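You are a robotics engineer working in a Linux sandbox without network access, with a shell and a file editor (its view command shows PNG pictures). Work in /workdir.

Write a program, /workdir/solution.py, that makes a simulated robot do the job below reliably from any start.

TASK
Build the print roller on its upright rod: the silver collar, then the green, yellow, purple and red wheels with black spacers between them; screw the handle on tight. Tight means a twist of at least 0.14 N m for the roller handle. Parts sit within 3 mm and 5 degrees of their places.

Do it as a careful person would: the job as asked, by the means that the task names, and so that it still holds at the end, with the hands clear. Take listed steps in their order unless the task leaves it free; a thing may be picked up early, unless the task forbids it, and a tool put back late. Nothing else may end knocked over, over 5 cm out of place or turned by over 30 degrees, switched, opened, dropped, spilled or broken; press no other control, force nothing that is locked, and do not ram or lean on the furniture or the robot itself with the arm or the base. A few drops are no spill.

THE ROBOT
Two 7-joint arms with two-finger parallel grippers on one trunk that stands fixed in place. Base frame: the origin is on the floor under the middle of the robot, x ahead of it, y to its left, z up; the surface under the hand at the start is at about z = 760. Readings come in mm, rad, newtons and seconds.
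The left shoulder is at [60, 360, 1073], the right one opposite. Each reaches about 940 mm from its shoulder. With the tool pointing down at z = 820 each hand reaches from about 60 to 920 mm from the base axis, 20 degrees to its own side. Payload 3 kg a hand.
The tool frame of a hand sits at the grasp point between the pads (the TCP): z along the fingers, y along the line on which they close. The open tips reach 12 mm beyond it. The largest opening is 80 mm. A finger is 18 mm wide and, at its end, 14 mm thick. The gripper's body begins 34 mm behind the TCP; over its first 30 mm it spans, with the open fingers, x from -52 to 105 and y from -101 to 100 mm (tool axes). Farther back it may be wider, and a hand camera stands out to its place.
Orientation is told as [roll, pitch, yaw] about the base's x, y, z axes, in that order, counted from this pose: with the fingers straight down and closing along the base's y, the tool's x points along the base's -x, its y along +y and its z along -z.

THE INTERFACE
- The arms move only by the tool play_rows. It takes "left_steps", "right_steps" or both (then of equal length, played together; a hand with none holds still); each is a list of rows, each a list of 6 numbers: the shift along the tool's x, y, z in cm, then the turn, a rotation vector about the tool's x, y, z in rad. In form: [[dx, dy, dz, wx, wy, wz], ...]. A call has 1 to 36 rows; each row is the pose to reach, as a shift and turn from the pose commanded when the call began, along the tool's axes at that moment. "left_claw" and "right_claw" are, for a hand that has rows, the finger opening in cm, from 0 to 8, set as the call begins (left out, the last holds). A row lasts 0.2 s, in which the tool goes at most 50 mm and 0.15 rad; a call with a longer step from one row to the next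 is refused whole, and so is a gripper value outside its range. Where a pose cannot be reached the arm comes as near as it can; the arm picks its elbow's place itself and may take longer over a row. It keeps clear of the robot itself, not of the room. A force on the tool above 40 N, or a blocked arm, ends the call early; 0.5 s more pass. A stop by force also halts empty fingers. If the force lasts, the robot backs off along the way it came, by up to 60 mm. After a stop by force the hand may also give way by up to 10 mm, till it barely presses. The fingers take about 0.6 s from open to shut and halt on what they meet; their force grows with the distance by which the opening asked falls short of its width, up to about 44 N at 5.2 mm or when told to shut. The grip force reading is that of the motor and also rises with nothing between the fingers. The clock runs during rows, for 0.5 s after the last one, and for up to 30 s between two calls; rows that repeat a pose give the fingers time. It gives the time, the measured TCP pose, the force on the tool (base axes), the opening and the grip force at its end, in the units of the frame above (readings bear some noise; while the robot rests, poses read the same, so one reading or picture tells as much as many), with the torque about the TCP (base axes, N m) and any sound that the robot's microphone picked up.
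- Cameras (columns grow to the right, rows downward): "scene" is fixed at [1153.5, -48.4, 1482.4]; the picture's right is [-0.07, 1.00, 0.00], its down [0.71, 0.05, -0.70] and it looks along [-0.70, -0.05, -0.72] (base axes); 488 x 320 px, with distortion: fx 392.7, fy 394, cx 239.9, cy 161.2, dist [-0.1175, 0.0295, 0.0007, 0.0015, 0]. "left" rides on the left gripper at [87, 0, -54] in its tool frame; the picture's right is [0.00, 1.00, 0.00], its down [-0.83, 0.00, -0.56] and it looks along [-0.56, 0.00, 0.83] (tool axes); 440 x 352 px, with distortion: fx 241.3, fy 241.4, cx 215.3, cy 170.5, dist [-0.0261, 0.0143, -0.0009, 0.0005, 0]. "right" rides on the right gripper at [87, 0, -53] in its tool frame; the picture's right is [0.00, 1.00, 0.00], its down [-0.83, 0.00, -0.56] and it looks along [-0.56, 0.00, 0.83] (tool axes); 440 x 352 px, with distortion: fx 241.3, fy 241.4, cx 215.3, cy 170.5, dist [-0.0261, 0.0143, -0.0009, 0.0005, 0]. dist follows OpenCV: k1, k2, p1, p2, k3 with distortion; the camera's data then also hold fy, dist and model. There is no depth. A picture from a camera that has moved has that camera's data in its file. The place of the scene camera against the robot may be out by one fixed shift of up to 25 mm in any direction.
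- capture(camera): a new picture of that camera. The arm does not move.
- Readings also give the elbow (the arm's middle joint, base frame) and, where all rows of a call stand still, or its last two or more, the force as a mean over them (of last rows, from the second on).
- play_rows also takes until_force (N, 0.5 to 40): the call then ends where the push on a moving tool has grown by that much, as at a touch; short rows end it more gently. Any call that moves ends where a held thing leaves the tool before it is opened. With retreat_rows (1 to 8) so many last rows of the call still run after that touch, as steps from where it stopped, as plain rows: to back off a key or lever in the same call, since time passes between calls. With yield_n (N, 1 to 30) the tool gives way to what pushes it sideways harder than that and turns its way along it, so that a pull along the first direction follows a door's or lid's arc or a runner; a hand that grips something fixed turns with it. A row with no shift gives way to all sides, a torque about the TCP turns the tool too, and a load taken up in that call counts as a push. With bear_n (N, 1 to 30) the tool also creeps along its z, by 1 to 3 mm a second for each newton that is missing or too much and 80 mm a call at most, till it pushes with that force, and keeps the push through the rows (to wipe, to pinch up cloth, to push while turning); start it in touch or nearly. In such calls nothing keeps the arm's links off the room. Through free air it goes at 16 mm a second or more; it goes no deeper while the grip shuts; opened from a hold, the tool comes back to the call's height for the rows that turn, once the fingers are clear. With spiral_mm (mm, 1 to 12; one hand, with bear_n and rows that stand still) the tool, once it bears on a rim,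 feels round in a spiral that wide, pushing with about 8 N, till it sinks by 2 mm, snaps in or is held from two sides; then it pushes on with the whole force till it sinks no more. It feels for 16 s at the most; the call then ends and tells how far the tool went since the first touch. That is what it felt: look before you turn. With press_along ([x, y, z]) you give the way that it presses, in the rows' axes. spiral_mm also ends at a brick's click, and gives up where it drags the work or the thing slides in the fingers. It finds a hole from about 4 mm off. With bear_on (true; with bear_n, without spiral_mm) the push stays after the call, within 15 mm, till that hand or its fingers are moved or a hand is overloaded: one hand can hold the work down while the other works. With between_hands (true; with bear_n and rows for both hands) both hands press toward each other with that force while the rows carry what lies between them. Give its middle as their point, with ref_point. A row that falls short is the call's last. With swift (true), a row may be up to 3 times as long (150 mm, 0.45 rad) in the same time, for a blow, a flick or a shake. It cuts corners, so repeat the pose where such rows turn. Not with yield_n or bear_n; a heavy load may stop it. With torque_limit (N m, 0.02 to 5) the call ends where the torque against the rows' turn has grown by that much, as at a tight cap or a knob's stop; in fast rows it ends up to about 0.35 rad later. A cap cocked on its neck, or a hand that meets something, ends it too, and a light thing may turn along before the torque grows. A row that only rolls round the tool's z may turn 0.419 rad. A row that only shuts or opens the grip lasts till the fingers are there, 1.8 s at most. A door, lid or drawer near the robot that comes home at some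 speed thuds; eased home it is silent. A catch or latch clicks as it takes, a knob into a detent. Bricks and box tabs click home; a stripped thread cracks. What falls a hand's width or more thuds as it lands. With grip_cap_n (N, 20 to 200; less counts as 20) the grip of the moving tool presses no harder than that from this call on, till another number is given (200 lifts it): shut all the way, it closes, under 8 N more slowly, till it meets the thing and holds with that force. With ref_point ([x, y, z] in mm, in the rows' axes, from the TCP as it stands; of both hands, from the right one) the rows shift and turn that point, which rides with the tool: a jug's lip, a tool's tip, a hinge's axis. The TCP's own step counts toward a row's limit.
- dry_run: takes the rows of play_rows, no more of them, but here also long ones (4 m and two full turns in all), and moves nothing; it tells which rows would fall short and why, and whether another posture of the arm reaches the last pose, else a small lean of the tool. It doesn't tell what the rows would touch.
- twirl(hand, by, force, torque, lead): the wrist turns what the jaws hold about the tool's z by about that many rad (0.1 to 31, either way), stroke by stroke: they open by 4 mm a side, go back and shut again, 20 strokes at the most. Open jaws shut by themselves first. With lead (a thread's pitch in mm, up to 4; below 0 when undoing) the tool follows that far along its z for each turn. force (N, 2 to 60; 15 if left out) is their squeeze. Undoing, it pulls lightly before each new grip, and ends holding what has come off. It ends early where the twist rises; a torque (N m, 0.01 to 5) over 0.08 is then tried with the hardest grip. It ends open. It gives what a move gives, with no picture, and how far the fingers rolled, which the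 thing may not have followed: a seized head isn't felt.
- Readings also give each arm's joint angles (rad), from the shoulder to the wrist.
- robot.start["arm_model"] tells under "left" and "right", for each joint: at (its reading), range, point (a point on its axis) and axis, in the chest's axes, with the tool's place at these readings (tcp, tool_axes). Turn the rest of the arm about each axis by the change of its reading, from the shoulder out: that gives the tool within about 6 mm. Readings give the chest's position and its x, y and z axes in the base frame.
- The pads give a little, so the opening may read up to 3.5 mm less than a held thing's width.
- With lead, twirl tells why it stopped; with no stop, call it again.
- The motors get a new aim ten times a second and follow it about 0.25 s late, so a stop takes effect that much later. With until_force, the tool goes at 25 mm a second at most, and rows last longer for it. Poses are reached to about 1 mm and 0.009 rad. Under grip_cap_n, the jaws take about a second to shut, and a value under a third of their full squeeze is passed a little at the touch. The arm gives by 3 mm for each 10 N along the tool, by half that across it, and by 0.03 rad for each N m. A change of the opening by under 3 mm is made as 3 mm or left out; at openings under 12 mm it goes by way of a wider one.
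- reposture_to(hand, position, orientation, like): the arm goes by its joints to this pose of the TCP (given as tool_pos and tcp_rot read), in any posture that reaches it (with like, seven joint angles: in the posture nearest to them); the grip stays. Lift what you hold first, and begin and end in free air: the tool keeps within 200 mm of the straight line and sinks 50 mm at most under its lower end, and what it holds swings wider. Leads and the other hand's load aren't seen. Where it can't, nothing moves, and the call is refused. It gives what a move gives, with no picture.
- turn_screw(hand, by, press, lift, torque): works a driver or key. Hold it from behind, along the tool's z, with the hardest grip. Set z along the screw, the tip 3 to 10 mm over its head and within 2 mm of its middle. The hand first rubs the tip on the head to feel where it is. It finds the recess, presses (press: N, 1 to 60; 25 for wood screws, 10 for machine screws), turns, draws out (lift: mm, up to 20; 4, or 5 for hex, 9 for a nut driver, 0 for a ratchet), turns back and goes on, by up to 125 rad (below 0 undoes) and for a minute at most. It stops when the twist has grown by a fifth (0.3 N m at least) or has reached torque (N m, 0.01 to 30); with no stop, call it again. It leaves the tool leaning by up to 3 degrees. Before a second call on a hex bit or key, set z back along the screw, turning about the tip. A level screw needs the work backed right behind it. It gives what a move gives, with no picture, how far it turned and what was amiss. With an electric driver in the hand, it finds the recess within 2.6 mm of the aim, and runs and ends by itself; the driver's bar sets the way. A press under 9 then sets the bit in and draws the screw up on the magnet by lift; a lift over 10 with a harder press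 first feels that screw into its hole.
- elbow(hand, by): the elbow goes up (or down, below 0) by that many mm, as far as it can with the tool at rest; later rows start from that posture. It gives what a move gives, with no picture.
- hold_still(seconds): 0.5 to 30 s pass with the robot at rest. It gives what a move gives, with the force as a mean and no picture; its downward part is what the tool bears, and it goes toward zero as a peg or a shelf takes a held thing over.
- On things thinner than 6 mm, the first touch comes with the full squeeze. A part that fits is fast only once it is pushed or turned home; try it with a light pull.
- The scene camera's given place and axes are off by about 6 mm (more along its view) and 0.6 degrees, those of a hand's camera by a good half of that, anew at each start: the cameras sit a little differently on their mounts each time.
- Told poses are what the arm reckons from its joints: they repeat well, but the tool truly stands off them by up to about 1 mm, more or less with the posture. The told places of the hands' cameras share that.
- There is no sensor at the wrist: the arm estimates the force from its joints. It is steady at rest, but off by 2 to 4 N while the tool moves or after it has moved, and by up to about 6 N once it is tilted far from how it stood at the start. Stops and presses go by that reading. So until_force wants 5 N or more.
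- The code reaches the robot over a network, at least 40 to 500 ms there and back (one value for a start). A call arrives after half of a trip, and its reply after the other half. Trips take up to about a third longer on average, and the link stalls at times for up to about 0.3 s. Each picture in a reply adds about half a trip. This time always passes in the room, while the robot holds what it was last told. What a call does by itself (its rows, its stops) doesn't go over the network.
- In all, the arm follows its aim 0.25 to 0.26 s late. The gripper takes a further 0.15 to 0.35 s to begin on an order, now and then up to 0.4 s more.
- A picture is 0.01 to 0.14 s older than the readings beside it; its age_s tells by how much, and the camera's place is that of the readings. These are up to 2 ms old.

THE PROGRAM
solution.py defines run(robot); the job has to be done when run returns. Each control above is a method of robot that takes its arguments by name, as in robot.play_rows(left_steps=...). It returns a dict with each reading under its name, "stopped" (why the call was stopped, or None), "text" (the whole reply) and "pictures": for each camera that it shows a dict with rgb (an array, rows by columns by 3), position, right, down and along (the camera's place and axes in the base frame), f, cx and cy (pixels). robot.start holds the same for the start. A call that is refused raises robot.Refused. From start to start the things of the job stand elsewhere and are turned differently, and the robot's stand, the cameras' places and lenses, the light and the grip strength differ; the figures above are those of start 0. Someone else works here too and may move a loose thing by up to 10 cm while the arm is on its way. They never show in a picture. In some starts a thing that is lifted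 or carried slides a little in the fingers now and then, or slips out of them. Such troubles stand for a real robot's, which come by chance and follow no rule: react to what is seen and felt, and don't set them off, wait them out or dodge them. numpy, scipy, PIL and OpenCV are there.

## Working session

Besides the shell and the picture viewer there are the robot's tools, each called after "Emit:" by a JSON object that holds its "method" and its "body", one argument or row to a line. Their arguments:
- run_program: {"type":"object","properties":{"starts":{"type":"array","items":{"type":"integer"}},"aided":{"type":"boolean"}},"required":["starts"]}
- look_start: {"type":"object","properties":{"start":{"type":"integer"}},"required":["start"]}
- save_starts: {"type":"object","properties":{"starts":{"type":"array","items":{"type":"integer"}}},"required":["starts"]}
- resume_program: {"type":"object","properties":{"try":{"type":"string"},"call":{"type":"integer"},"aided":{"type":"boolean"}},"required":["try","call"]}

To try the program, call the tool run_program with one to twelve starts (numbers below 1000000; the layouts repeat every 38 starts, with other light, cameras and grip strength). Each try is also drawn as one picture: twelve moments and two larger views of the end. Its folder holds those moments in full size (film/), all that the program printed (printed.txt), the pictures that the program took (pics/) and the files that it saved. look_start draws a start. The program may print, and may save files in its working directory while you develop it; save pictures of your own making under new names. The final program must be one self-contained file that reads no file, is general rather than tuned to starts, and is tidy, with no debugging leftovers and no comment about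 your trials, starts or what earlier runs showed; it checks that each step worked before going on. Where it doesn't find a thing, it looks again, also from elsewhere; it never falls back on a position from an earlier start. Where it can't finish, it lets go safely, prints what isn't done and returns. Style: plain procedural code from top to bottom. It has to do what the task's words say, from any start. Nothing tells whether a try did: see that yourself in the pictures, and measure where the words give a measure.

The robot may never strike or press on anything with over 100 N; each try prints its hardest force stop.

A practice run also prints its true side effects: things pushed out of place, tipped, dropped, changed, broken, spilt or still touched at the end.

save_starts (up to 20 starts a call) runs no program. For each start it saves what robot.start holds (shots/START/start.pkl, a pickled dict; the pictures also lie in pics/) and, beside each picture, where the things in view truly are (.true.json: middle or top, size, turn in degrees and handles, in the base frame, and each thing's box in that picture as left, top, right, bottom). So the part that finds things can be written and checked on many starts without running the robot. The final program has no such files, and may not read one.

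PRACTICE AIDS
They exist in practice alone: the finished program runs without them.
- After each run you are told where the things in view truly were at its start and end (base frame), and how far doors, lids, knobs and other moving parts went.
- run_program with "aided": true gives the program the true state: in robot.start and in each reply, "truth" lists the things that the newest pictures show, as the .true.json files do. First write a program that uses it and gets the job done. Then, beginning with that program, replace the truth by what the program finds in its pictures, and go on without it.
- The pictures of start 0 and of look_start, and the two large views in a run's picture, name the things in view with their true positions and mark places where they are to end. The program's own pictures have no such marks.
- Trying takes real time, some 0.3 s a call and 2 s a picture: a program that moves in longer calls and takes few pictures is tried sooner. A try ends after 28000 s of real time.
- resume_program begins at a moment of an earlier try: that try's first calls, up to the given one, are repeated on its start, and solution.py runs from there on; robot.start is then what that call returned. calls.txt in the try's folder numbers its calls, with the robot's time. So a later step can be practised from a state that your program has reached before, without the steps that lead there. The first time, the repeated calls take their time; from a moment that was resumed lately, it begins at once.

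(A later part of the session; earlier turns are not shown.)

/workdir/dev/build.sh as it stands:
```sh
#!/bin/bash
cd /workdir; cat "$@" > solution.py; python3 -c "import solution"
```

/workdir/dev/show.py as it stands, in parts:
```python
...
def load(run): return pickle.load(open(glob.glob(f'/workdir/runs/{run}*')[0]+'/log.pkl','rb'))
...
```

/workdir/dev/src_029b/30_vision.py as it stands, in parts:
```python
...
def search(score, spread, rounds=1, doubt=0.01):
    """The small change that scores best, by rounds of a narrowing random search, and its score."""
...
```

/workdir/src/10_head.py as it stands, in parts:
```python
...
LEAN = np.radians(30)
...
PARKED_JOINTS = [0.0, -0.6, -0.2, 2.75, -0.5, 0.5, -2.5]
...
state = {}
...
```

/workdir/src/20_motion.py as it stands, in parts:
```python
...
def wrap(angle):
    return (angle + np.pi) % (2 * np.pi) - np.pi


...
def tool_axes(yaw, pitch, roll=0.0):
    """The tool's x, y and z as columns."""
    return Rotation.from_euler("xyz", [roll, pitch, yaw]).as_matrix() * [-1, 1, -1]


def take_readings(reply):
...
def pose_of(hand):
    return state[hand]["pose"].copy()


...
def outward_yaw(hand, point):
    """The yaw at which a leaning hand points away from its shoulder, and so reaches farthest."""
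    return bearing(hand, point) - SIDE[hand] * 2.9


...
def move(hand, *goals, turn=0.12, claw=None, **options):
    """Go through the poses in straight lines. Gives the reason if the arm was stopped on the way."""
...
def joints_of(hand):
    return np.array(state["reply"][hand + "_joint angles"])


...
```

Emit:
{"method": "run_program", "body": {
  "starts": [42,47,76,78,80,82,85,88,93,95,99,101],
  "aided": true
}}

```text
start 42: the program ran to its end; ended at 153 s after 76 calls; force stops 0; side effects: roller spacer1 is still touched; picture: runs/030_start42/film.png
truly, at the start (base frame, mm): collar middle [535.0, -195.0, 774.0], turned -90.0 degrees; print wheel middle [645.0, -200.0, 779.0], turned -90.0 degrees; spacer ring middle [556.0, -85.0, 774.0], turned -110.0 degrees; print wheel middle [629.0, 273.0, 779.0], turned -26.0 degrees; spacer ring middle [499.0, -261.0, 774.0], turned -167.0 degrees; print wheel middle [645.0, -110.0, 779.0], turned -90.0 degrees; spacer ring middle [518.0, 127.0, 774.0], turned -115.0 degrees; print wheel middle [641.0, 115.0, 779.0], turned -166.0 degrees; roller handle middle [551.0, -25.0, 784.0], turned 116.0 degrees; roller rod middle [645.0, 0.0, 870.0], turned -90.0 degrees; roller work board middle [575.0, 0.0, 782.0], turned -90.0 degrees; bottle cap middle [770.0, 200.0, 766.0], turned -90.0 degrees; violet paint jar middle [805.0, -17.0, 779.0], turned -98.0 degrees; paint jar lid middle [840.0, 215.0, 765.0], turned -70.0 degrees; grass painting middle [811.0, 0.0, 760.0], its own corners [[737.0, 103.0, 760.0], [740.0, -108.0, 760.0], [888.0, -104.0, 760.0], [887.0, 105.0, 760.0]], 100% lying open; wide flat paintbrush middle [763.0, -120.0, 794.0], turned 65.0 degrees
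truly, at the end (base frame, mm): print wheel middle [645.0, 0.0, 859.0], turned -95.0 degrees; spacer ring middle [556.0, -85.0, 774.0], turned -110.0 degrees; print wheel middle [629.0, 273.0, 779.0], turned -26.0 degrees; spacer ring middle [564.0, -98.0, 1017.0], turned -154.0 degrees; print wheel middle [645.0, -110.0, 779.0], turned -90.0 degrees; spacer ring middle [518.0, 127.0, 774.0], turned -115.0 degrees; print wheel middle [641.0, 115.0, 779.0], turned -166.0 degrees; roller handle middle [555.0, -23.0, 784.0], turned 39.0 degrees; roller rod middle [645.0, 0.0, 870.0], turned -90.0 degrees; roller work board middle [575.0, 0.0, 782.0], turned -90.0 degrees; wide flat paintbrush middle [763.0, -120.0, 794.0], turned 65.0 degrees; mixing cup middle [782.0, -86.0, 775.0], turned -90.0 degrees; violet paint jar middle [805.0, -17.0, 779.0], turned -98.0 degrees; grass painting middle [811.0, 0.0, 760.0], its own corners [[737.0, 103.0, 760.0], [740.0, -108.0, 760.0], [888.0, -104.0, 760.0], [887.0, 105.0, 760.0]], 100% lying open; spare mixing cup middle [810.0, -305.0, 775.0], turned -50.0 degrees; bottle cap middle [770.0, 200.0, 766.0], turned -90.0 degrees
Stopped: the right arm cannot be taken aside. Not done: put on the spacer, put on the yellow wheel, put on the spacer, put on the purple wheel, put on the spacer, put on the red wheel, put on the handle, screw the handle tight.
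The hands could not be taken clear: the right arm cannot be taken aside.
real 364 s, cpu 36 s, 17 pictures

start 47: the program ran to its end; ended at 822 s after 329 calls; force stops 0; side effects: none; picture: runs/030_start47/film.png
truly, at the start (base frame, mm): collar middle [573.0, -148.0, 774.0], turned -169.0 degrees; print wheel middle [645.0, -150.0, 779.0], turned -90.0 degrees; spacer ring middle [535.0, 149.0, 774.0], turned 22.0 degrees; print wheel middle [640.0, 250.0, 779.0], turned -90.0 degrees; spacer ring middle [645.0, -228.0, 774.0], turned 31.0 degrees; print wheel middle [645.0, -60.0, 779.0], turned -90.0 degrees; spacer ring middle [699.0, 48.0, 771.0], turned 150.0 degrees; print wheel middle [616.0, 139.0, 779.0], turned 34.0 degrees; roller handle middle [518.0, -200.0, 784.0], turned 77.0 degrees; roller rod middle [645.0, 50.0, 870.0], turned -90.0 degrees; bottle cap middle [770.0, 250.0, 766.0], turned -90.0 degrees; roller work board middle [575.0, 50.0, 782.0], turned -90.0 degrees; paint jar lid middle [840.0, 265.0, 765.0], turned -70.0 degrees; blank drawing sheet middle [795.0, 435.0, 760.0], its own corners [[714.0, 534.0, 760.0], [729.0, 325.0, 760.0], [876.0, 335.0, 760.0], [862.0, 545.0, 760.0]], 100% lying open; paint jar lid middle [915.0, 235.0, 794.0], turned -80.0 degrees; white paint jar middle [915.0, 235.0, 779.0], turned -80.0 degrees
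truly, at the end (base frame, mm): print wheel middle [645.0, 50.0, 859.0], turned -79.0 degrees; print wheel middle [645.0, 50.0, 889.0], turned -106.0 degrees; print wheel middle [645.0, 50.0, 919.0], turned -93.0 degrees; print wheel middle [645.0, 50.0, 949.0], turned 43.0 degrees; roller handle middle [645.0, 50.0, 995.0], turned 90.0 degrees; sponge middle [780.0, -510.0, 776.0]; blank drawing sheet middle [795.0, 435.0, 760.0], its own corners [[714.0, 534.0, 760.0], [729.0, 325.0, 760.0], [876.0, 335.0, 760.0], [862.0, 545.0, 760.0]], 100% lying open
Done: the roller is built and its handle is tightened to about 0.53 N m.
real 3163 s, cpu 142 s, 59 pictures

start 76: the program ran to its end; ended at 686 s after 301 calls; force stops 0; side effects: none; picture: runs/030_start76/film.png
truly, at the start (base frame, mm): collar middle [635.0, -295.0, 774.0], turned -90.0 degrees; print wheel middle [745.0, -300.0, 779.0], turned -90.0 degrees; spacer ring middle [663.0, -142.0, 774.0], turned 125.0 degrees; print wheel middle [751.0, 92.0, 779.0], turned -109.0 degrees; spacer ring middle [550.0, 28.0, 771.0], turned 133.0 degrees; print wheel middle [745.0, -210.0, 779.0], turned -90.0 degrees; spacer ring middle [714.0, 176.0, 774.0], turned -134.0 degrees; print wheel middle [754.0, -7.0, 779.0], turned 89.0 degrees; roller handle middle [574.0, -115.0, 782.0], turned 58.0 degrees; roller rod middle [745.0, -100.0, 870.0], turned -90.0 degrees; roller work board middle [675.0, -100.0, 782.0], turned -90.0 degrees; wide flat paintbrush middle [863.0, -220.0, 794.0], turned 65.0 degrees; bottle cap middle [870.0, 100.0, 766.0], turned -90.0 degrees; mixing cup middle [882.0, -186.0, 775.0], turned -90.0 degrees; spare mixing cup middle [910.0, -405.0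, 775.0], turned -50.0 degrees
truly, at the end (base frame, mm): print wheel middle [745.0, -100.0, 859.0], turned -70.0 degrees; spacer ring middle [745.0, -100.0, 934.0], turned 117.0 degrees; print wheel middle [745.0, -100.0, 889.0], turned -134.0 degrees; spacer ring middle [744.0, -100.0, 904.0], turned -87.0 degrees; print wheel middle [745.0, -100.0, 919.0], turned -125.0 degrees; print wheel middle [744.0, -100.0, 949.0], turned 115.0 degrees; roller handle middle [744.0, -100.0, 995.0], turned -145.0 degrees
truly, parts that move: pen drawer slides from 0 (shut) to 320 (open) mm: 0 at the start, 0 to 0 on the way, 0 at the end
Done: the roller is built and its handle is tightened to about 0.35 N m.
real 2745 s, cpu 88 s, 54 pictures

start 78: the program ran to its end; ended at 707 s after 310 calls; force stops 0; side effects: none; picture: runs/030_start78/film.png
truly, at the start (base frame, mm): collar middle [702.0, -245.0, 774.0], turned 116.0 degrees; print wheel middle [795.0, -250.0, 779.0], turned -90.0 degrees; spacer ring middle [660.0, 173.0, 774.0], turned 72.0 degrees; print wheel middle [801.0, 199.0, 779.0], turned -107.0 degrees; spacer ring middle [684.0, -118.0, 774.0], turned 31.0 degrees; print wheel middle [795.0, -160.0, 779.0], turned -90.0 degrees; spacer ring middle [724.0, 221.0, 774.0], turned 88.0 degrees; print wheel middle [797.0, 51.0, 779.0], turned -13.0 degrees; roller handle middle [665.0, -172.0, 784.0], turned 62.0 degrees
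truly, at the end (base frame, mm): print wheel middle [794.0, -50.0, 859.0], turned -99.0 degrees; print wheel middle [794.0, -50.0, 889.0], turned -124.0 degrees; print wheel middle [794.0, -50.0, 919.0], turned -106.0 degrees; print wheel middle [794.0, -50.0, 949.0], turned -7.0 degrees; roller handle middle [795.0, -50.0, 995.0], turned -97.0 degrees
Done: the roller is built and its handle is tightened to about 0.37 N m.
real 3026 s, cpu 82 s, 51 pictures

start 80: the program ran to its end; ended at 151 s after 74 calls; force stops 0; side effects: roller spacer1 is still touched; picture: runs/030_start80/film.png
truly, at the start (base frame, mm): collar middle [535.0, -195.0, 774.0], turned -90.0 degrees; print wheel middle [645.0, -200.0, 779.0], turned -90.0 degrees; spacer ring middle [556.0, -85.0, 774.0], turned -110.0 degrees; print wheel middle [629.0, 273.0, 779.0], turned -26.0 degrees; spacer ring middle [499.0, -261.0, 774.0], turned -167.0 degrees; print wheel middle [645.0, -110.0, 779.0], turned -90.0 degrees; spacer ring middle [518.0, 127.0, 774.0], turned -115.0 degrees; print wheel middle [641.0, 115.0, 779.0], turned -166.0 degrees; roller handle middle [551.0, -25.0, 784.0], turned 116.0 degrees; roller rod middle [645.0, 0.0, 870.0], turned -90.0 degrees; roller work board middle [575.0, 0.0, 782.0], turned -90.0 degrees; wide flat paintbrush middle [763.0, -120.0, 794.0], turned 65.0 degrees; spare mixing cup middle [810.0, -305.0, 775.0], turned -50.0 degrees; bottle cap middle [770.0, 200.0, 766.0], turned -90.0 degrees; mixing cup middle [782.0, -86.0, 775.0], turned -90.0 degrees
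truly, at the end (base frame, mm): print wheel middle [645.0, 0.0, 859.0], turned -96.0 degrees; spacer ring middle [556.0, -85.0, 774.0], turned -110.0 degrees; print wheel middle [629.0, 273.0, 779.0], turned -26.0 degrees; spacer ring middle [562.0, -103.0, 1018.0], turned -155.0 degrees; print wheel middle [645.0, -110.0, 779.0], turned -90.0 degrees; spacer ring middle [518.0, 127.0, 774.0], turned -115.0 degrees; print wheel middle [641.0, 115.0, 779.0], turned -166.0 degrees; roller handle middle [548.0, -27.0, 784.0], turned -166.0 degrees; roller rod middle [645.0, 0.0, 870.0], turned -90.0 degrees; roller work board middle [575.0, 0.0, 782.0], turned -90.0 degrees; wide flat paintbrush middle [763.0, -120.0, 794.0], turned 65.0 degrees; mixing cup middle [782.0, -86.0, 775.0], turned -90.0 degrees; violet paint jar middle [805.0, -17.0, 779.0], turned -98.0 degrees; grass painting middle [811.0, -1.0, 760.0], its own corners [[737.0, 103.0, 760.0], [740.0, -108.0, 760.0], [888.0, -105.0, 760.0], [887.0, 105.0, 760.0]], 100% lying open; spare mixing cup middle [810.0, -305.0, 775.0], turned -50.0 degrees
Stopped: the right arm cannot be taken aside. Not done: put on the spacer, put on the yellow wheel, put on the spacer, put on the purple wheel, put on the spacer, put on the red wheel, put on the handle, screw the handle tight.
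The hands could not be taken clear: the right arm cannot be taken aside.
real 325 s, cpu 34 s, 17 pictures

start 82: the program ran to its end; ended at 622 s after 296 calls; force stops 0; side effects: none; picture: runs/030_start82/film.png
truly, at the start (base frame, mm): collar middle [570.0, -294.0, 774.0], turned 127.0 degrees; print wheel middle [695.0, -300.0, 779.0], turned -90.0 degrees; spacer ring middle [551.0, 113.0, 774.0], turned -26.0 degrees; print wheel middle [679.0, 151.0, 779.0], turned -104.0 degrees; spacer ring middle [586.0, -163.0, 774.0], turned 141.0 degrees; print wheel middle [677.0, -214.0, 779.0], turned -35.0 degrees; spacer ring middle [610.0, 89.0, 774.0], turned 83.0 degrees; print wheel middle [674.0, 10.0, 779.0], turned -94.0 degrees; roller handle middle [598.0, -30.0, 784.0], turned 50.0 degrees; roller rod middle [695.0, -100.0, 870.0], turned -90.0 degrees; wide flat paintbrush middle [813.0, -220.0, 794.0], turned 65.0 degrees; roller work board middle [625.0, -100.0, 782.0], turned -90.0 degrees; bottle cap middle [820.0, 100.0, 766.0], turned -90.0 degrees
truly, at the end (base frame, mm): print wheel middle [694.0, -100.0, 859.0], turned -58.0 degrees; print wheel middle [694.0, -100.0, 889.0], turned -124.0 degrees; print wheel middle [694.0, -100.0, 919.0], turned -49.0 degrees; print wheel middle [694.0, -100.0, 949.0], turned 3.0 degrees; roller handle middle [694.0, -100.0, 995.0], turned 71.0 degrees
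Done: the roller is built and its handle is tightened to about 0.52 N m.
real 2628 s, cpu 71 s, 49 pictures

start 85: the program ran to its end; ended at 863 s after 356 calls; force stops 0; side effects: none; picture: runs/030_start85/film.png
truly, at the start (base frame, mm): collar middle [573.0, -148.0, 774.0], turned -169.0 degrees; print wheel middle [645.0, -150.0, 779.0], turned -90.0 degrees; spacer ring middle [535.0, 149.0, 774.0], turned 22.0 degrees; print wheel middle [640.0, 250.0, 779.0], turned -90.0 degrees; spacer ring middle [645.0, -228.0, 774.0], turned 31.0 degrees; print wheel middle [645.0, -60.0, 779.0], turned -90.0 degrees; spacer ring middle [699.0, 48.0, 771.0], turned 150.0 degrees; print wheel middle [616.0, 139.0, 779.0], turned 34.0 degrees; roller handle middle [518.0, -199.0, 784.0], turned 77.0 degrees; roller rod middle [645.0, 50.0, 870.0], turned -90.0 degrees; roller work board middle [575.0, 50.0, 782.0], turned -90.0 degrees; bottle cap middle [770.0, 250.0, 766.0], turned -90.0 degrees; spare mixing cup middle [810.0, -255.0, 775.0], turned -50.0 degrees; fine liner brush middle [821.0, -390.0, 770.0], turned 0.0 degrees; round paintbrush middle [822.0, -350.0, 771.0], turned 0.0 degrees; sponge middle [780.0, -510.0, 776.0]
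truly, at the end (base frame, mm): print wheel middle [645.0, 51.0, 919.0], turned -112.0 degrees; print wheel middle [645.0, 51.0, 949.0], turned 22.0 degrees; roller handle middle [645.0, 50.0, 995.0], turned 163.0 degrees; sponge middle [780.0, -510.0, 776.0]
truly, parts that move: pen drawer slides from 0 (shut) to 320 (open) mm: 0 at the start, 0 to 0 on the way, 0 at the end
Done: the roller is built and its handle is tightened to about 0.39 N m.
real 3093 s, cpu 149 s, 65 pictures

start 88: the program ran to its end; ended at 731 s after 308 calls; force stops 0; side effects: none; picture: runs/030_start88/film.png
truly, at the start (base frame, mm): collar middle [485.0, -145.0, 774.0], turned -90.0 degrees; print wheel middle [595.0, -150.0, 779.0], turned -90.0 degrees; spacer ring middle [501.0, 126.0, 774.0], turned -15.0 degrees; print wheel middle [601.0, 302.0, 779.0], turned 85.0 degrees; spacer ring middle [422.0, -191.0, 774.0], turned 30.0 degrees; print wheel middle [595.0, -60.0, 779.0], turned -90.0 degrees; spacer ring middle [435.0, 220.0, 774.0], turned -55.0 degrees; print wheel middle [596.0, 190.0, 779.0], turned 151.0 degrees; roller handle middle [422.0, -135.0, 782.0], turned -87.0 degrees; wide flat paintbrush middle [713.0, -70.0, 794.0], turned 65.0 degrees; bottle cap middle [720.0, 250.0, 766.0], turned -90.0 degrees; spare mixing cup middle [760.0, -255.0, 775.0], turned -50.0 degrees; roller rod middle [595.0, 50.0, 870.0], turned -90.0 degrees; paint jar lid middle [790.0, 265.0, 765.0], turned -70.0 degrees; mixing cup middle [732.0, -36.0, 775.0], turned -90.0 degrees; blank drawing sheet middle [745.0, 435.0, 760.0], its own corners [[664.0, 534.0, 760.0], [679.0, 325.0, 760.0], [826.0, 335.0, 760.0], [812.0, 545.0, 760.0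]], 100% lying open
truly, at the end (base frame, mm): print wheel middle [595.0, 50.0, 859.0], turned 73.0 degrees; print wheel middle [595.0, 50.0, 889.0], turned 13.0 degrees; print wheel middle [595.0, 50.0, 919.0], turned -140.0 degrees; print wheel middle [595.0, 50.0, 949.0], turned 100.0 degrees; roller handle middle [595.0, 50.0, 995.0], turned -136.0 degrees; sponge middle [730.0, -510.0, 776.0]; blank drawing sheet middle [745.0, 435.0, 760.0], its own corners [[664.0, 534.0, 760.0], [679.0, 325.0, 760.0], [826.0, 335.0, 760.0], [812.0, 545.0, 760.0]], 100% lying open; fine liner brush middle [770.0, -390.0, 770.0], turned 0.0 degrees; round paintbrush middle [772.0, -350.0, 771.0], turned 0.0 degrees; bottle cap middle [720.0, 250.0, 766.0], turned -90.0 degrees
Done: the roller is built and its handle is tightened to about 0.34 N m.
real 2888 s, cpu 85 s, 52 pictures

start 93: the program ran to its end; ended at 635 s after 276 calls; force stops 0; side effects: none; picture: runs/030_start93/film.png
truly, at the start (base frame, mm): collar middle [728.0, -88.0, 774.0], turned 10.0 degrees; print wheel middle [795.0, -100.0, 779.0], turned -90.0 degrees; spacer ring middle [648.0, 125.0, 774.0], turned -164.0 degrees; print wheel middle [800.0, 335.0, 779.0], turned 169.0 degrees; spacer ring middle [740.0, 273.0, 774.0], turned -108.0 degrees; print wheel middle [804.0, -19.0, 779.0], turned -56.0 degrees; spacer ring middle [637.0, 48.0, 774.0], turned -159.0 degrees; print wheel middle [797.0, 203.0, 779.0], turned 100.0 degrees; roller handle middle [723.0, -187.0, 781.0], turned -56.0 degrees; roller rod middle [795.0, 100.0, 870.0], turned -90.0 degrees; roller work board middle [725.0, 100.0, 782.0], turned -90.0 degrees
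truly, at the end (base frame, mm): print wheel middle [796.0, 99.0, 859.0], turned -164.0 degrees; print wheel middle [796.0, 100.0, 889.0], turned 63.0 degrees; print wheel middle [796.0, 100.0, 919.0], turned -162.0 degrees; print wheel middle [796.0, 100.0, 949.0], turned 19.0 degrees; roller handle middle [796.0, 100.0, 995.0], turned 156.0 degrees
Done: the roller is built and its handle is tightened to about 0.34 N m.
real 2807 s, cpu 61 s, 47 pictures

start 95: the program ran to its end; ended at 751 s after 305 calls; force stops 2, the hardest at 198 N; side effects: none; picture: runs/030_start95/film.png
truly, at the start (base frame, mm): collar middle [607.0, -243.0, 774.0], turned 24.0 degrees; print wheel middle [693.0, -228.0, 779.0], turned -45.0 degrees; spacer ring middle [511.0, 117.0, 774.0], turned -111.0 degrees; print wheel middle [709.0, 239.0, 777.0], turned -104.0 degrees; spacer ring middle [524.0, -18.0, 774.0], turned 165.0 degrees; print wheel middle [702.0, -141.0, 779.0], turned -160.0 degrees; spacer ring middle [752.0, 43.0, 770.0], turned -69.0 degrees; print wheel middle [685.0, 60.0, 779.0], turned -90.0 degrees; roller handle middle [510.0, -228.0, 782.0], turned 67.0 degrees; roller rod middle [695.0, -50.0, 870.0], turned -90.0 degrees; wide flat paintbrush middle [813.0, -170.0, 794.0], turned 65.0 degrees; spare mixing cup middle [860.0, -355.0, 775.0], turned -50.0 degrees; roller work board middle [625.0, -50.0, 782.0], turned -90.0 degrees
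truly, at the end (base frame, mm): print wheel middle [693.0, -50.0, 859.0], turned -85.0 degrees; print wheel middle [693.0, -50.0, 889.0], turned 116.0 degrees; print wheel middle [693.0, -50.0, 919.0], turned 152.0 degrees; print wheel middle [693.0, -50.0, 949.0], turned -120.0 degrees; roller handle middle [693.0, -50.0, 995.0], turned 104.0 degrees
Done: the roller is built and its handle is tightened to about 0.33 N m.
real 2824 s, cpu 102 s, 52 pictures

start 99: the program ran to its end; ended at 724 s after 319 calls; force stops 0; side effects: none; picture: runs/030_start99/film.png
truly, at the start (base frame, mm): collar middle [535.0, -195.0, 774.0], turned -90.0 degrees; print wheel middle [645.0, -200.0, 779.0], turned -90.0 degrees; spacer ring middle [546.0, -11.0, 774.0], turned 171.0 degrees; print wheel middle [637.0, 274.0, 779.0], turned 22.0 degrees; spacer ring middle [533.0, 217.0, 774.0], turned 90.0 degrees; print wheel middle [634.0, -99.0, 779.0], turned 5.0 degrees; spacer ring middle [584.0, 44.0, 774.0], turned 86.0 degrees; print wheel middle [651.0, 128.0, 779.0], turned 1.0 degrees; roller handle middle [511.0, -246.0, 784.0], turned 98.0 degrees; roller rod middle [645.0, 0.0, 870.0], turned -90.0 degrees; bottle cap middle [770.0, 200.0, 766.0], turned -90.0 degrees; roller work board middle [575.0, 0.0, 782.0], turned -90.0 degrees
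truly, at the end (base frame, mm): print wheel middle [646.0, -1.0, 859.0], turned -29.0 degrees; print wheel middle [645.0, -1.0, 889.0], turned -12.0 degrees; print wheel middle [645.0, -1.0, 919.0], turned -4.0 degrees; print wheel middle [645.0, -1.0, 949.0], turned -2.0 degrees; roller handle middle [645.0, -1.0, 995.0], turned 105.0 degrees; sponge middle [780.0, -560.0, 776.0]
Stopped: the handle did not go tight on the wheels. Not done: screw the handle tight.
real 3427 s, cpu 68 s, 50 pictures

start 101: the program ran to its end; ended at 705 s after 336 calls; force stops 0; side effects: none; picture: runs/030_start101/film.png
truly, at the start (base frame, mm): collar middle [701.0, -240.0, 774.0], turned 58.0 degrees; print wheel middle [777.0, -239.0, 779.0], turned -40.0 degrees; spacer ring middle [666.0, 228.0, 774.0], turned 175.0 degrees; print wheel middle [790.0, 150.0, 779.0], turned -90.0 degrees; spacer ring middle [736.0, -20.0, 774.0], turned 36.0 degrees; print wheel middle [811.0, -140.0, 779.0], turned -117.0 degrees; spacer ring middle [609.0, 51.0, 774.0], turned 86.0 degrees; print wheel middle [785.0, 60.0, 779.0], turned -90.0 degrees; roller handle middle [645.0, -131.0, 784.0], turned -173.0 degrees; roller rod middle [795.0, -50.0, 870.0], turned -90.0 degrees; roller work board middle [725.0, -50.0, 782.0], turned -90.0 degrees
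truly, at the end (base frame, mm): print wheel middle [794.0, -50.0, 859.0], turned -27.0 degrees; print wheel middle [794.0, -50.0, 889.0], turned -150.0 degrees; print wheel middle [794.0, -50.0, 919.0], turned -103.0 degrees; print wheel middle [794.0, -50.0, 949.0], turned -88.0 degrees; roller handle middle [794.0, -50.0, 995.0], turned -107.0 degrees
Done: the roller is built and its handle is tightened to about 0.35 N m.
real 2913 s, cpu 101 s, 59 pictures
```

```bash
cd /workdir; echo == 42; sed -n '/#59 pic16/,$p' runs/030_start42/dbg.txt | cut -c1-200 | head -50; echo == 95; grep -n "STOP" runs/030_start95/dbg.txt | grep -v "as much as was asked\|torque" | cut -c1-400
```

```text
== 42
== 95
193:  #139 t326 l slide<drag<take [767.3, 43.8, 787.1] [0.0, 0.21, -2.72] F [-0.4, 0.2, 1.1] Tz -0.16 -0.27 gap 0.0 STOP stopped in row 5 (left hand): the force on the tool passed its limit at 40 N (the readings are from after the stop); the commanded 
204:  #147 t345 l slide<drag<take [770.4, 60.6, 783.8] [-0.0, 0.21, -2.73] F [0.5, 0.3, 2.4] Tz -0.14 -0.12 gap 9.9 STOP stopped in row 3 (left hand): the force on the tool passed its limit at 198 N (the readings are from after the stop); the commande 
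```

```bash
cd /workdir && grep -n "HANDLE\|STROKE\|TURNED\|TWIST\|heard\|sound" runs/030_start99/dbg.txt | cut -c1-170 | grep -v TWIST | head -70
```

```text
299:HANDLE [645.3, -0.7, 998.9] err [0.3, 0.3, -1.1] tilt 0 [('roller handle', 114.0, [965.0, 1035.0]), ('roller rod', -90.0, [769.0, 972.0])]
308:STROKE [4.6, 0.0] 0.0
316:STROKE [4.6, 0.0] 4.6
323:STROKE [4.6, 0.0] 9.21
330:STROKE [4.6, 0.0] 13.8
338:STROKE [4.6, 0.0] 18.4
344:STROKE [1.19, 0.0] 23.01
354:STROKE [1.27, 0.4] 24.19
364:STROKE [0.3, 0.31] 25.47
366:TURNED (np.float64(25.763158616458593), 0.395)
370:HANDLE [646.1, -1.1, 1000.7] err [1.1, -0.1, 5.7] tilt 0 [('roller handle', 108.0, [960.0, 1030.0]), ('roller rod', -96.0, [769.0, 972.0])]
383:STROKE [0.3, 0.5] 25.76
393:STROKE [0.29, 0.38] 26.06
395:TURNED (np.float64(26.358469636596762), 0.495)
399:HANDLE [646.5, -0.8, 999.6] err [0.5, 0.2, 4.6] tilt 0 [('roller handle', 106.0, [960.0, 1030.0]), ('roller rod', -97.0, [769.0, 972.0])]
412:STROKE [0.29, 0.46] 26.36
422:STROKE [0.29, 0.4] 26.65
424:TURNED (np.float64(26.947784656721595), 0.465)
428:HANDLE [646.8, -0.6, 1000.1] err [0.8, -0.6, 5.1] tilt 0 [('roller handle', 105.0, [960.0, 1030.0]), ('roller rod', -98.0, [769.0, 972.0])]
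```

```bash
cd /workdir && echo == 42; grep -n "SHORT" runs/030_start42/dbg.txt | head -1; sed -n '86,112p' runs/030_start42/dbg.txt | cut -c1-170; tail -n 12 runs/030_start42/calls.txt | cut -c1-330; echo == 95; sed -n '180,215p' runs/030_start95/dbg.txt | cut -c1-190
```

```text
== 42
91:SHORT right [600.08, -14.23, 993.0, 3.45, 0.52] [563.9, -97.4, 1018.8, 3.35, 0.54]
  #62 t139 r set_jaws<pinch<take [498.5, -260.4, 785.6] [0.0, 0.52, 3.14] F [0.8, -0.4, -0.4] Tz 0.11 -0.25 gap 26.4  
  #63 t140 r slide<pinch<take [497.9, -260.4, 825.3] [0.0, 0.52, 3.14] F [-1.2, -0.7, -1.0] Tz 0.12 -0.2 gap 26.9  
 #64 pic16 right pinch<take<add
HELD spacer True [-5.1, 0.1, 10.7] pitch 31 tilt 2 err [-0.2, -0.5, -0.6] tilt 0
  #65 t144 r put_on_rod<add [563.9, -97.4, 1018.8] [-0.0, 0.54, -2.94] F [-0.4, -0.9, -0.3] Tz 0.07 -0.03 gap 26.4  
SHORT right [600.08, -14.23, 993.0, 3.45, 0.52] [563.9, -97.4, 1018.8, 3.35, 0.54]
  #66 t145 r park<put_on_rod<add [563.5, -97.0, 1021.0] [-0.0, 0.54, -2.94] F [0.0, -0.1, -1.9] Tz 0.07 -0.05 gap 26.4  
SHORT right [480.0, -450.0, 1082.0, 2.69, 0.52] [563.5, -97.0, 1021.0, 3.35, 0.54]
  #67 t146 r park<put_on_rod<add [563.5, -97.4, 1022.2] [-0.0, 0.54, -2.94] F [0.0, -0.6, -2.4] Tz 0.15 -0.05 gap 26.4  
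SHORT right [480.0, -450.0, 1082.0, 2.69, 0.52] [563.5, -97.4, 1022.2, 3.35, 0.54]
  #68 t147 r park<put_on_rod<add [563.6, -97.1, 1023.1] [-0.0, 0.54, -2.94] F [0.1, -0.6, -1.8] Tz 0.13 -0.04 gap 26.4  
SHORT right [480.0, -450.0, 1082.0, 2.69, 0.52] [563.6, -97.1, 1023.1, 3.35, 0.54]
  #69 t148 r park<put_on_rod<add [562.9, -97.6, 1024.6] [-0.01, 0.54, -2.93] F [-0.5, -1.3, -1.7] Tz 0.25 -0.08 gap 26.4  
SHORT right [480.0, -450.0, 1082.0, 2.69, 0.52] [562.9, -97.6, 1024.6, 3.35, 0.54]
EXC Traceback (most recent call last):
  File "solution.py", line 1469, in w
    try: return g(*a,**k)
                ~^^^^^^^^
  File "solution.py", line 1278, in add
    elif put_on_rod(hand, held) and tops_the_stack(hand, kind) is not None:
         ~~~~~~~~~~^^^^^^^^^^^^
  File "solution.py", line 1218, in put_on_rod
    park(hand)
    ~~~~^^^^^^
  File "solution.py", line 214, in park
    raise Stuck(f"the {hand} arm cannot be taken aside") from None
<run_path>.Stuck: the right arm cannot be taken aside
63 139.6 s play_rows
64 139.7 s capture
65 144.2 s play_rows
66 145.0 s play_rows
67 145.9 s play_rows
68 146.7 s play_rows
69 147.6 s play_rows
70 149.0 s play_rows
71 149.9 s play_rows
72 150.8 s play_rows
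73 151.6 s play_rows
74 152.5 s play_rows
== 95
  #130 t298 l hover_over<take<add [762.8, 35.4, 834.5] [0.0, 0.52, 1.19] F [1.2, 0.5, 0.8] Tz -0.14 -0.22 gap 39.7  
 #131 pic31 left hover_over<take<add
PARTS r0.81(686,58) s0.72(752,42) h0.61(511,-228)
DRAG to [764.4, 90.8, 765.0] spacer left [763.68, 36.14, 787.81, -2.72, 0.21] clear 3.6 score 0.72 [0.34, 0.01, 0.94] err [0.3, -0.7, -0.5] tilt 25
  #132 t308 l hover_over<take<add [763.0, 36.4, 1012.3] [0.0, -0.0, -0.38] F [0.0, -0.4, 1.2] Tz -0.28 -0.19 gap 39.7  
  #133 t313 l hover_over<take<add [763.6, 36.1, 1012.1] [-0.0, 0.22, -2.53] F [0.7, -0.1, 0.0] Tz -0.43 -0.26 gap 39.7  
  #134 t315 l hover_over<take<add [764.0, 35.9, 832.2] [0.0, 0.21, -2.72] F [0.5, 0.5, -0.4] Tz -0.24 -0.33 gap 39.7  
 #135 pic32 left hover_over<take<add
PARTS r0.81(686,58) s0.80(753,43) h0.61(511,-228)
DRAG to [764.7, 92.0, 765.0] spacer left [764.86, 37.12, 789.0, -2.72, 0.21] clear 4.7 score 0.80 [0.47, 0.06, 0.88] err [0.6, 0.4, 1.0] tilt 25
  #136 t321 l set_jaws<drag<take [764.1, 36.1, 832.5] [0.0, 0.21, -2.72] F [0.5, 0.5, -0.3] Tz -0.25 -0.32 gap 0.0  
  #137 t322 l settle<drag<take [764.4, 37.2, 804.5] [0.0, 0.21, -2.72] F [1.6, 0.2, 0.0] Tz -0.19 -0.23 gap 0.0  
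  #138 t324 l slide<drag<take [764.9, 36.4, 787.6] [0.0, 0.21, -2.72] F [0.3, -0.1, 1.6] Tz -0.31 -0.26 gap 0.0 STOP stopped in row 5 (left hand): the force on the tool changed by as much as
  #139 t326 l slide<drag<take [767.3, 43.8, 787.1] [0.0, 0.21, -2.72] F [-0.4, 0.2, 1.1] Tz -0.16 -0.27 gap 0.0 STOP stopped in row 5 (left hand): the force on the tool passed its limit at 4
  #140 t327 l slide<take<add [767.0, 43.8, 833.9] [0.0, 0.21, -2.72] F [0.7, 0.0, -0.9] Tz -0.15 -0.26 gap 0.0  
DRAG to [764.7, 92.0, 765.0] spacer left [764.86, 37.12, 789.0, -2.72, 0.21] clear 4.7 score 0.80 [0.47, 0.06, 0.88] err [0.6, 0.4, 1.0] tilt 25
  #141 t334 l hover_over<take<add [764.5, 37.3, 834.2] [0.0, 0.21, -2.72] F [0.8, -0.1, -0.7] Tz -0.25 -0.26 gap 40.0  
 #142 pic33 left hover_over<take<add
PARTS s0.83(755,51) r0.81(686,58) h0.61(511,-228)
DRAG to [767.2, 99.9, 765.0] spacer left [766.75, 44.64, 787.96, -2.72, 0.21] clear 4.8 score 0.83 [0.36, 0.0, 0.93] err [0.1, 0.3, -0.3] tilt 22
  #143 t339 l set_jaws<drag<take [764.4, 37.6, 834.2] [0.0, 0.21, -2.72] F [0.8, -0.1, -0.6] Tz -0.25 -0.24 gap 0.0  
  #144 t340 l settle<drag<take [767.3, 44.0, 802.7] [-0.0, 0.21, -2.73] F [0.2, 0.9, -0.4] Tz -0.21 -0.12 gap 0.0  
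  #145 t342 l slide<drag<take [767.0, 43.7, 787.0] [-0.0, 0.21, -2.73] F [0.8, 0.0, 1.3] Tz -0.12 -0.15 gap 0.0 STOP stopped in row 5 (left hand): the force on the tool changed by as much as
  #146 t344 l slide<drag<take [770.8, 54.4, 786.7] [0.0, 0.21, -2.73] F [-0.7, -2.9, 6.9] Tz -0.27 -0.15 gap 0.0  
  #147 t345 l slide<drag<take [770.4, 60.6, 783.8] [-0.0, 0.21, -2.73] F [0.5, 0.3, 2.4] Tz -0.14 -0.12 gap 9.9 STOP stopped in row 3 (left hand): the force on the tool passed its limit at 1
  #148 t346 l slide<take<add [770.7, 59.8, 832.1] [-0.0, 0.21, -2.73] F [1.1, 0.1, -0.6] Tz -0.31 -0.2 gap 0.0  
DRAG to [767.2, 99.9, 765.0] spacer left [766.53, 43.3, 788.85, 1.19, 0.38] clear 3.6 score 0.83 [0.36, 0.0, 0.93] err [0.1, 0.3, -0.3] tilt 22
  #149 t354 l hover_over<take<add [769.6, 51.9, 1012.9] [-0.0, 0.0, -1.06] F [1.0, -0.6, -0.6] Tz -0.22 -0.35 gap 40.0  
  #150 t359 l hover_over<take<add [755.2, 49.7, 1011.8] [0.0, 0.38, 1.0] F [0.4, 0.9, 1.4] Tz -0.19 -0.42 gap 40.0  
  #151 t361 l hover_over<take<add [767.0, 43.6, 833.3] [-0.0, 0.38, 1.18] F [-0.3, 0.7, 0.8] Tz -0.13 -0.31 gap 40.0  
 #152 pic34 left hover_over<take<add
PARTS r0.81(684,59) s0.81(762,56) h0.61(511,-228)
DRAG to [759.9, 106.3, 765.0] spacer left [766.5, 60.37, 783.59, -2.44, 0.21] clear 7.1 score 0.81 [0.0, 0.0, 1.0] err [-0.3, -1.7, -0.0] tilt 0
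  #153 t370 l hover_over<take<add [767.4, 52.3, 1012.4] [-0.0, 0.0, -0.63] F [0.6, -0.3, 1.1] Tz -0.23 -0.24 gap 40.0  
  #154 t375 l hover_over<take<add [767.2, 59.3, 829.4] [0.0, 0.21, -2.44] F [-0.2, 0.6, 1.0] Tz -0.28 -0.06 gap 40.0  
 #155 pic35 left hover_over<take<add
```

```bash
cd /workdir && grep -h "^HANDLE" runs/02[369]_start*/dbg.txt runs/030_start*/dbg.txt | awk '{print $4,$8}' | tr -d '[],' | python3 -c "
import sys,numpy as np
A=np.array([[float(x) for x in l.split()] for l in sys.stdin if 'truth' not in l])
t=A[:,0]-A[:,1]
for n,m in(('loose',t>997),('tight',t<=997)):
    print(n,m.sum(),np.round(np.percentile(A[m,1],[0,5,25,50,75,95,100]),1))
"
```

```text
loose 45 [-2.7 -2.2 -1.8 -1.5 -1.2 -0.6  1.6]
tight 47 [-1.3 -0.4  0.2  0.6  1.   3.7  5.7]
```

```bash
cd /workdir && python3 - <<'E'
import glob,re,pickle,numpy as np
print('drags')
for d in sorted(glob.glob('runs/0[12]*_start*')+glob.glob('runs/030*')):
    try: T=open(d+'/dbg.txt').read().split('\n')
    except FileNotFoundError: continue
    last=None
    for i,l in enumerate(T):
        if l.startswith('DRAG'): last=l
        if 'set_jaws<drag' in l:
            S=[]
            for m in T[i+1:]:
                if '<drag' not in m: break
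                S.append(m)
            stop=[re.search(r'limit at (\d+)',m).group(1) for m in S if 'limit at' in m]
            k=re.search(r'\] (\w+) (left|right) \[.*?, ([-\d.]+), ([-\d.]+)\] clear ([\d.]+).*tilt (\d+)',last)
            print(d[5:],k.groups() if k else last[:100],len(S)-2,stop)
print('wound at pinch')
n=0
for d in sorted(glob.glob('runs/02[369]_start*')+glob.glob('runs/030*')):
    L=pickle.load(open(d+'/log.pkl','rb'))
    for l in L:
        if l['tag'].startswith('pinch'):
            n+=1; j=l['read'][l['cam']+'_joint angles']
            if abs(j[0]-j[2])>2.0: print(d[5:],l['n'],np.round(j,1).tolist())
print(n)
E
cat > dev/exp42.py <<'E'

def run(robot):
    state.clear()
    import pickle
    st=pickle.loads(pickle.load(open('/workdir/runs/030_start42/log.pkl','rb'))[16]['state'])
    state.update(st); state['robot']=robot
    take_readings(robot.start)
    h='right'
    def show(t,r=None): print(t,r,pose_of(h).round(2).tolist(),joints_of(h).round(2).tolist(),state[h]['gap'])
    show('start')
    place=np.array([480.0,-450,1082]); yaw=outward_yaw(h,place)
    here=pose_of(h)
    ax=state[h]['axes']
    def rows(*P): return [[float(v) for v in np.r_[(p[:3]-here[:3])@ax/10,Rotation.from_matrix(ax.T@tool_axes(*p[3:])).as_rotvec()]] for p in P]
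    for name,P in dict(direct=np.linspace(here,np.r_[place,yaw,LEAN],10)[1:],level=np.linspace(here,np.r_[place[:2],here[2],yaw,LEAN],10)[1:],upright=np.linspace(here,np.r_[here[:4],0.0],5)[1:]).items():
        print(name,robot.dry_run(right_steps=rows(*P))['text'][:500])
    try: take_readings(robot.reposture_to(hand=h,position=place.tolist(),like=PARKED_JOINTS,orientation=[0.0,float(LEAN),float(wrap(yaw))])); show('rep')
    except robot.Refused as e: print('refused',e)
    show('direct',move(h,np.r_[place,yaw,LEAN]))
    try: take_readings(robot.reposture_to(hand=h,position=place.tolist(),like=PARKED_JOINTS,orientation=[0.0,float(LEAN),float(wrap(yaw))])); show('rep')
    except robot.Refused as e: print('refused',e)
E
dev/build.sh src/*.py dev/exp42.py
```

```text
drags
019_start14 ('spacer', 'left', '1.33', '0.38', '4.5', '38') 1 []
019_start9 ('spacer', 'left', '1.05', '0.52', '4.5', '31') 3 []
019_start9 ('spacer', 'left', '1.19', '0.7', '4.5', '0') 1 []
020_start14 ('spacer', 'left', '1.33', '0.38', '3.4', '38') 3 []
020_start22 ('spacer', 'right', '-0.35', '0.38', '4.4', '41') 3 []
020_start9 ('spacer', 'left', '1.05', '0.52', '4.5', '31') 1 []
020_start9 ('spacer', 'left', '0.77', '0.52', '4.5', '0') 1 []
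021_start14 ('spacer', 'left', '1.33', '0.52', '3.3', '38') 4 []
021_start14 ('spacer', 'left', '1.33', '0.38', '5.0', '0') 3 []
021_start22 ('handle', 'right', '3.56', '0.7', '61.9', '94') 3 []
021_start9 ('spacer', 'left', '1.05', '0.52', '3.4', '31') 5 []
023_start19 ('spacer', 'left', '-2.72', '0.21', '3.7', '25') 3 ['40']
023_start19 ('spacer', 'left', '-2.86', '0.21', '4.8', '0') 3 []
023_start9 ('spacer', 'left', '1.05', '0.52', '3.0', '31') 6 []
023_start9 ('spacer', 'right', '3.0', '0.21', '3.3', '0') 6 []
029_start52 ('spacer', 'left', '1.33', '0.38', '5.2', '38') 3 []
029_start52 ('spacer', 'left', '1.33', '0.38', '4.4', '90') 3 []
029_start52 ('spacer', 'left', '1.33', '0.38', '7.6', '180') 4 []
030_start47 ('spacer', 'left', '1.19', '0.7', '3.6', '31') 4 []
030_start47 ('spacer', 'left', '1.05', '0.52', '3.7', '0') 6 []
030_start85 ('spacer', 'left', '0.91', '0.52', '3.7', '31') 6 []
030_start85 ('spacer', 'right', '3.0', '0.21', '5.6', '0') 4 []
030_start95 ('spacer', 'left', '-2.72', '0.21', '4.7', '25') 1 ['40']
030_start95 ('spacer', 'left', '-2.72', '0.21', '4.8', '22') 2 ['198']
030_start95 ('spacer', 'left', '-2.44', '0.21', '8.0', '0') 4 []
wound at pinch
023_start20 61 [1.2, 0.7, -0.9, 2.4, -0.9, -0.4, -1.8]
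023_start21 198 [-1.2, -1.2, 1.9, 2.3, 1.3, 0.8, 0.5]
026_start23 49 [1.6, 1.2, -1.1, 2.1, 0.7, 0.4, -2.1]
026_start48 28 [1.9, -1.0, -2.0, 2.4, -2.5, 0.6, -1.5]
026_start50 69 [2.0, -0.5, -1.9, 2.7, -2.2, 0.5, -1.2]
029_start39 27 [2.1, -0.5, -2.1, 2.5, -2.8, 0.4, -0.8]
029_start42 59 [-2.6, -0.3, 2.8, 2.4, -2.8, 0.0, -0.1]
029_start52 211 [-2.3, -0.5, 2.5, 2.6, -0.4, -0.4, -2.4]
029_start57 102 [1.2, 0.6, -0.8, 2.2, -1.1, -0.3, -1.7]
029_start60 41 [-1.0, 0.8, 1.1, 2.5, -2.5, 0.7, -1.1]
030_start42 64 [-2.5, -0.3, 2.7, 2.4, -2.8, 0.0, -0.1]
030_start80 62 [-2.5, -0.3, 2.7, 2.4, -2.8, 0.0, -0.1]
030_start88 75 [2.0, -0.6, -1.9, 2.7, -2.2, 0.5, -1.2]
030_start88 166 [-1.6, -0.5, 1.9, 2.6, 1.3, 1.0, 0.5]
030_start99 49 [1.6, 1.2, -1.1, 2.1, 0.7, 0.4, -2.1]
512
```

Emit:
{"method": "resume_program", "body": {
  "try": "030_start42",
  "call": 65,
  "aided": true
}}

```text
start 42: the program ran to its end; ended at 148 s after 6 calls; force stops 0; side effects: roller spacer1 is still touched; picture: runs/031_start42/film.png
truly, at the start (base frame, mm): collar middle [535.0, -195.0, 774.0], turned -90.0 degrees; print wheel middle [645.0, -200.0, 779.0], turned -90.0 degrees; spacer ring middle [556.0, -85.0, 774.0], turned -110.0 degrees; print wheel middle [629.0, 273.0, 779.0], turned -26.0 degrees; spacer ring middle [499.0, -261.0, 774.0], turned -167.0 degrees; print wheel middle [645.0, -110.0, 779.0], turned -90.0 degrees; spacer ring middle [518.0, 127.0, 774.0], turned -115.0 degrees; print wheel middle [641.0, 115.0, 779.0], turned -166.0 degrees; roller handle middle [551.0, -25.0, 784.0], turned 116.0 degrees; roller rod middle [645.0, 0.0, 870.0], turned -90.0 degrees; roller work board middle [575.0, 0.0, 782.0], turned -90.0 degrees; bottle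 cap middle [770.0, 200.0, 766.0], turned -90.0 degrees; violet paint jar middle [805.0, -17.0, 779.0], turned -98.0 degrees; paint jar lid middle [840.0, 215.0, 765.0], turned -70.0 degrees; grass painting middle [811.0, 0.0, 760.0], its own corners [[737.0, 103.0, 760.0], [740.0, -108.0, 760.0], [888.0, -104.0, 760.0], [887.0, 105.0, 760.0]], 100% lying open; wide flat paintbrush middle [763.0, -120.0, 794.0], turned 65.0 degrees
truly, at the end (base frame, mm): print wheel middle [645.0, 0.0, 859.0], turned -95.0 degrees; spacer ring middle [556.0, -85.0, 774.0], turned -110.0 degrees; print wheel middle [629.0, 273.0, 779.0], turned -26.0 degrees; spacer ring middle [505.0, -352.0, 1050.0], turned 178.0 degrees; print wheel middle [645.0, -110.0, 779.0], turned -90.0 degrees; spacer ring middle [518.0, 127.0, 774.0], turned -115.0 degrees; print wheel middle [641.0, 115.0, 779.0], turned -166.0 degrees; roller handle middle [555.0, -23.0, 784.0], turned 39.0 degrees; spare mixing cup middle [810.0, -305.0, 775.0], turned -50.0 degrees; round paintbrush middle [822.0, -400.0, 771.0], turned 0.0 degrees; fine liner brush middle [821.0, -440.0, 770.0], turned 0.0 degrees; wide flat paintbrush middle [763.0, -120.0, 794.0], turned 65.0 degrees; sponge middle [780.0, -560.0, 776.0]; roller rod middle [645.0, 0.0, 870.0], turned -90.0 degrees
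start None [563.8, -97.3, 1018.7, 3.35, 0.54] [-1.91, -0.39, 2.28, 1.8, -2.87, -0.57, 0.1] 26.4
direct right hand would fall short: row 7, 8, 9 (row 7: joint 5, 6 at its end (1 is at the shoulder); short by 21.0 mm and 0.035 rad; another posture of the arm reaches the last pose)
level every row is in reach
upright right hand would fall short: row 1, 2, 3, 4 (row 1: joint 5, 6 at its end (1 is at the shoulder); short by 1.0 mm and 0.14 rad; another posture of the arm reaches the last pose)
refused it found no way there; nothing moved
direct fell short [504.4, -351.4, 1061.5, 2.88, 0.53] [-1.16, -0.31, 1.08, 2.2, -2.86, -0.58, 0.04] 26.4
refused it found no way there; nothing moved
```

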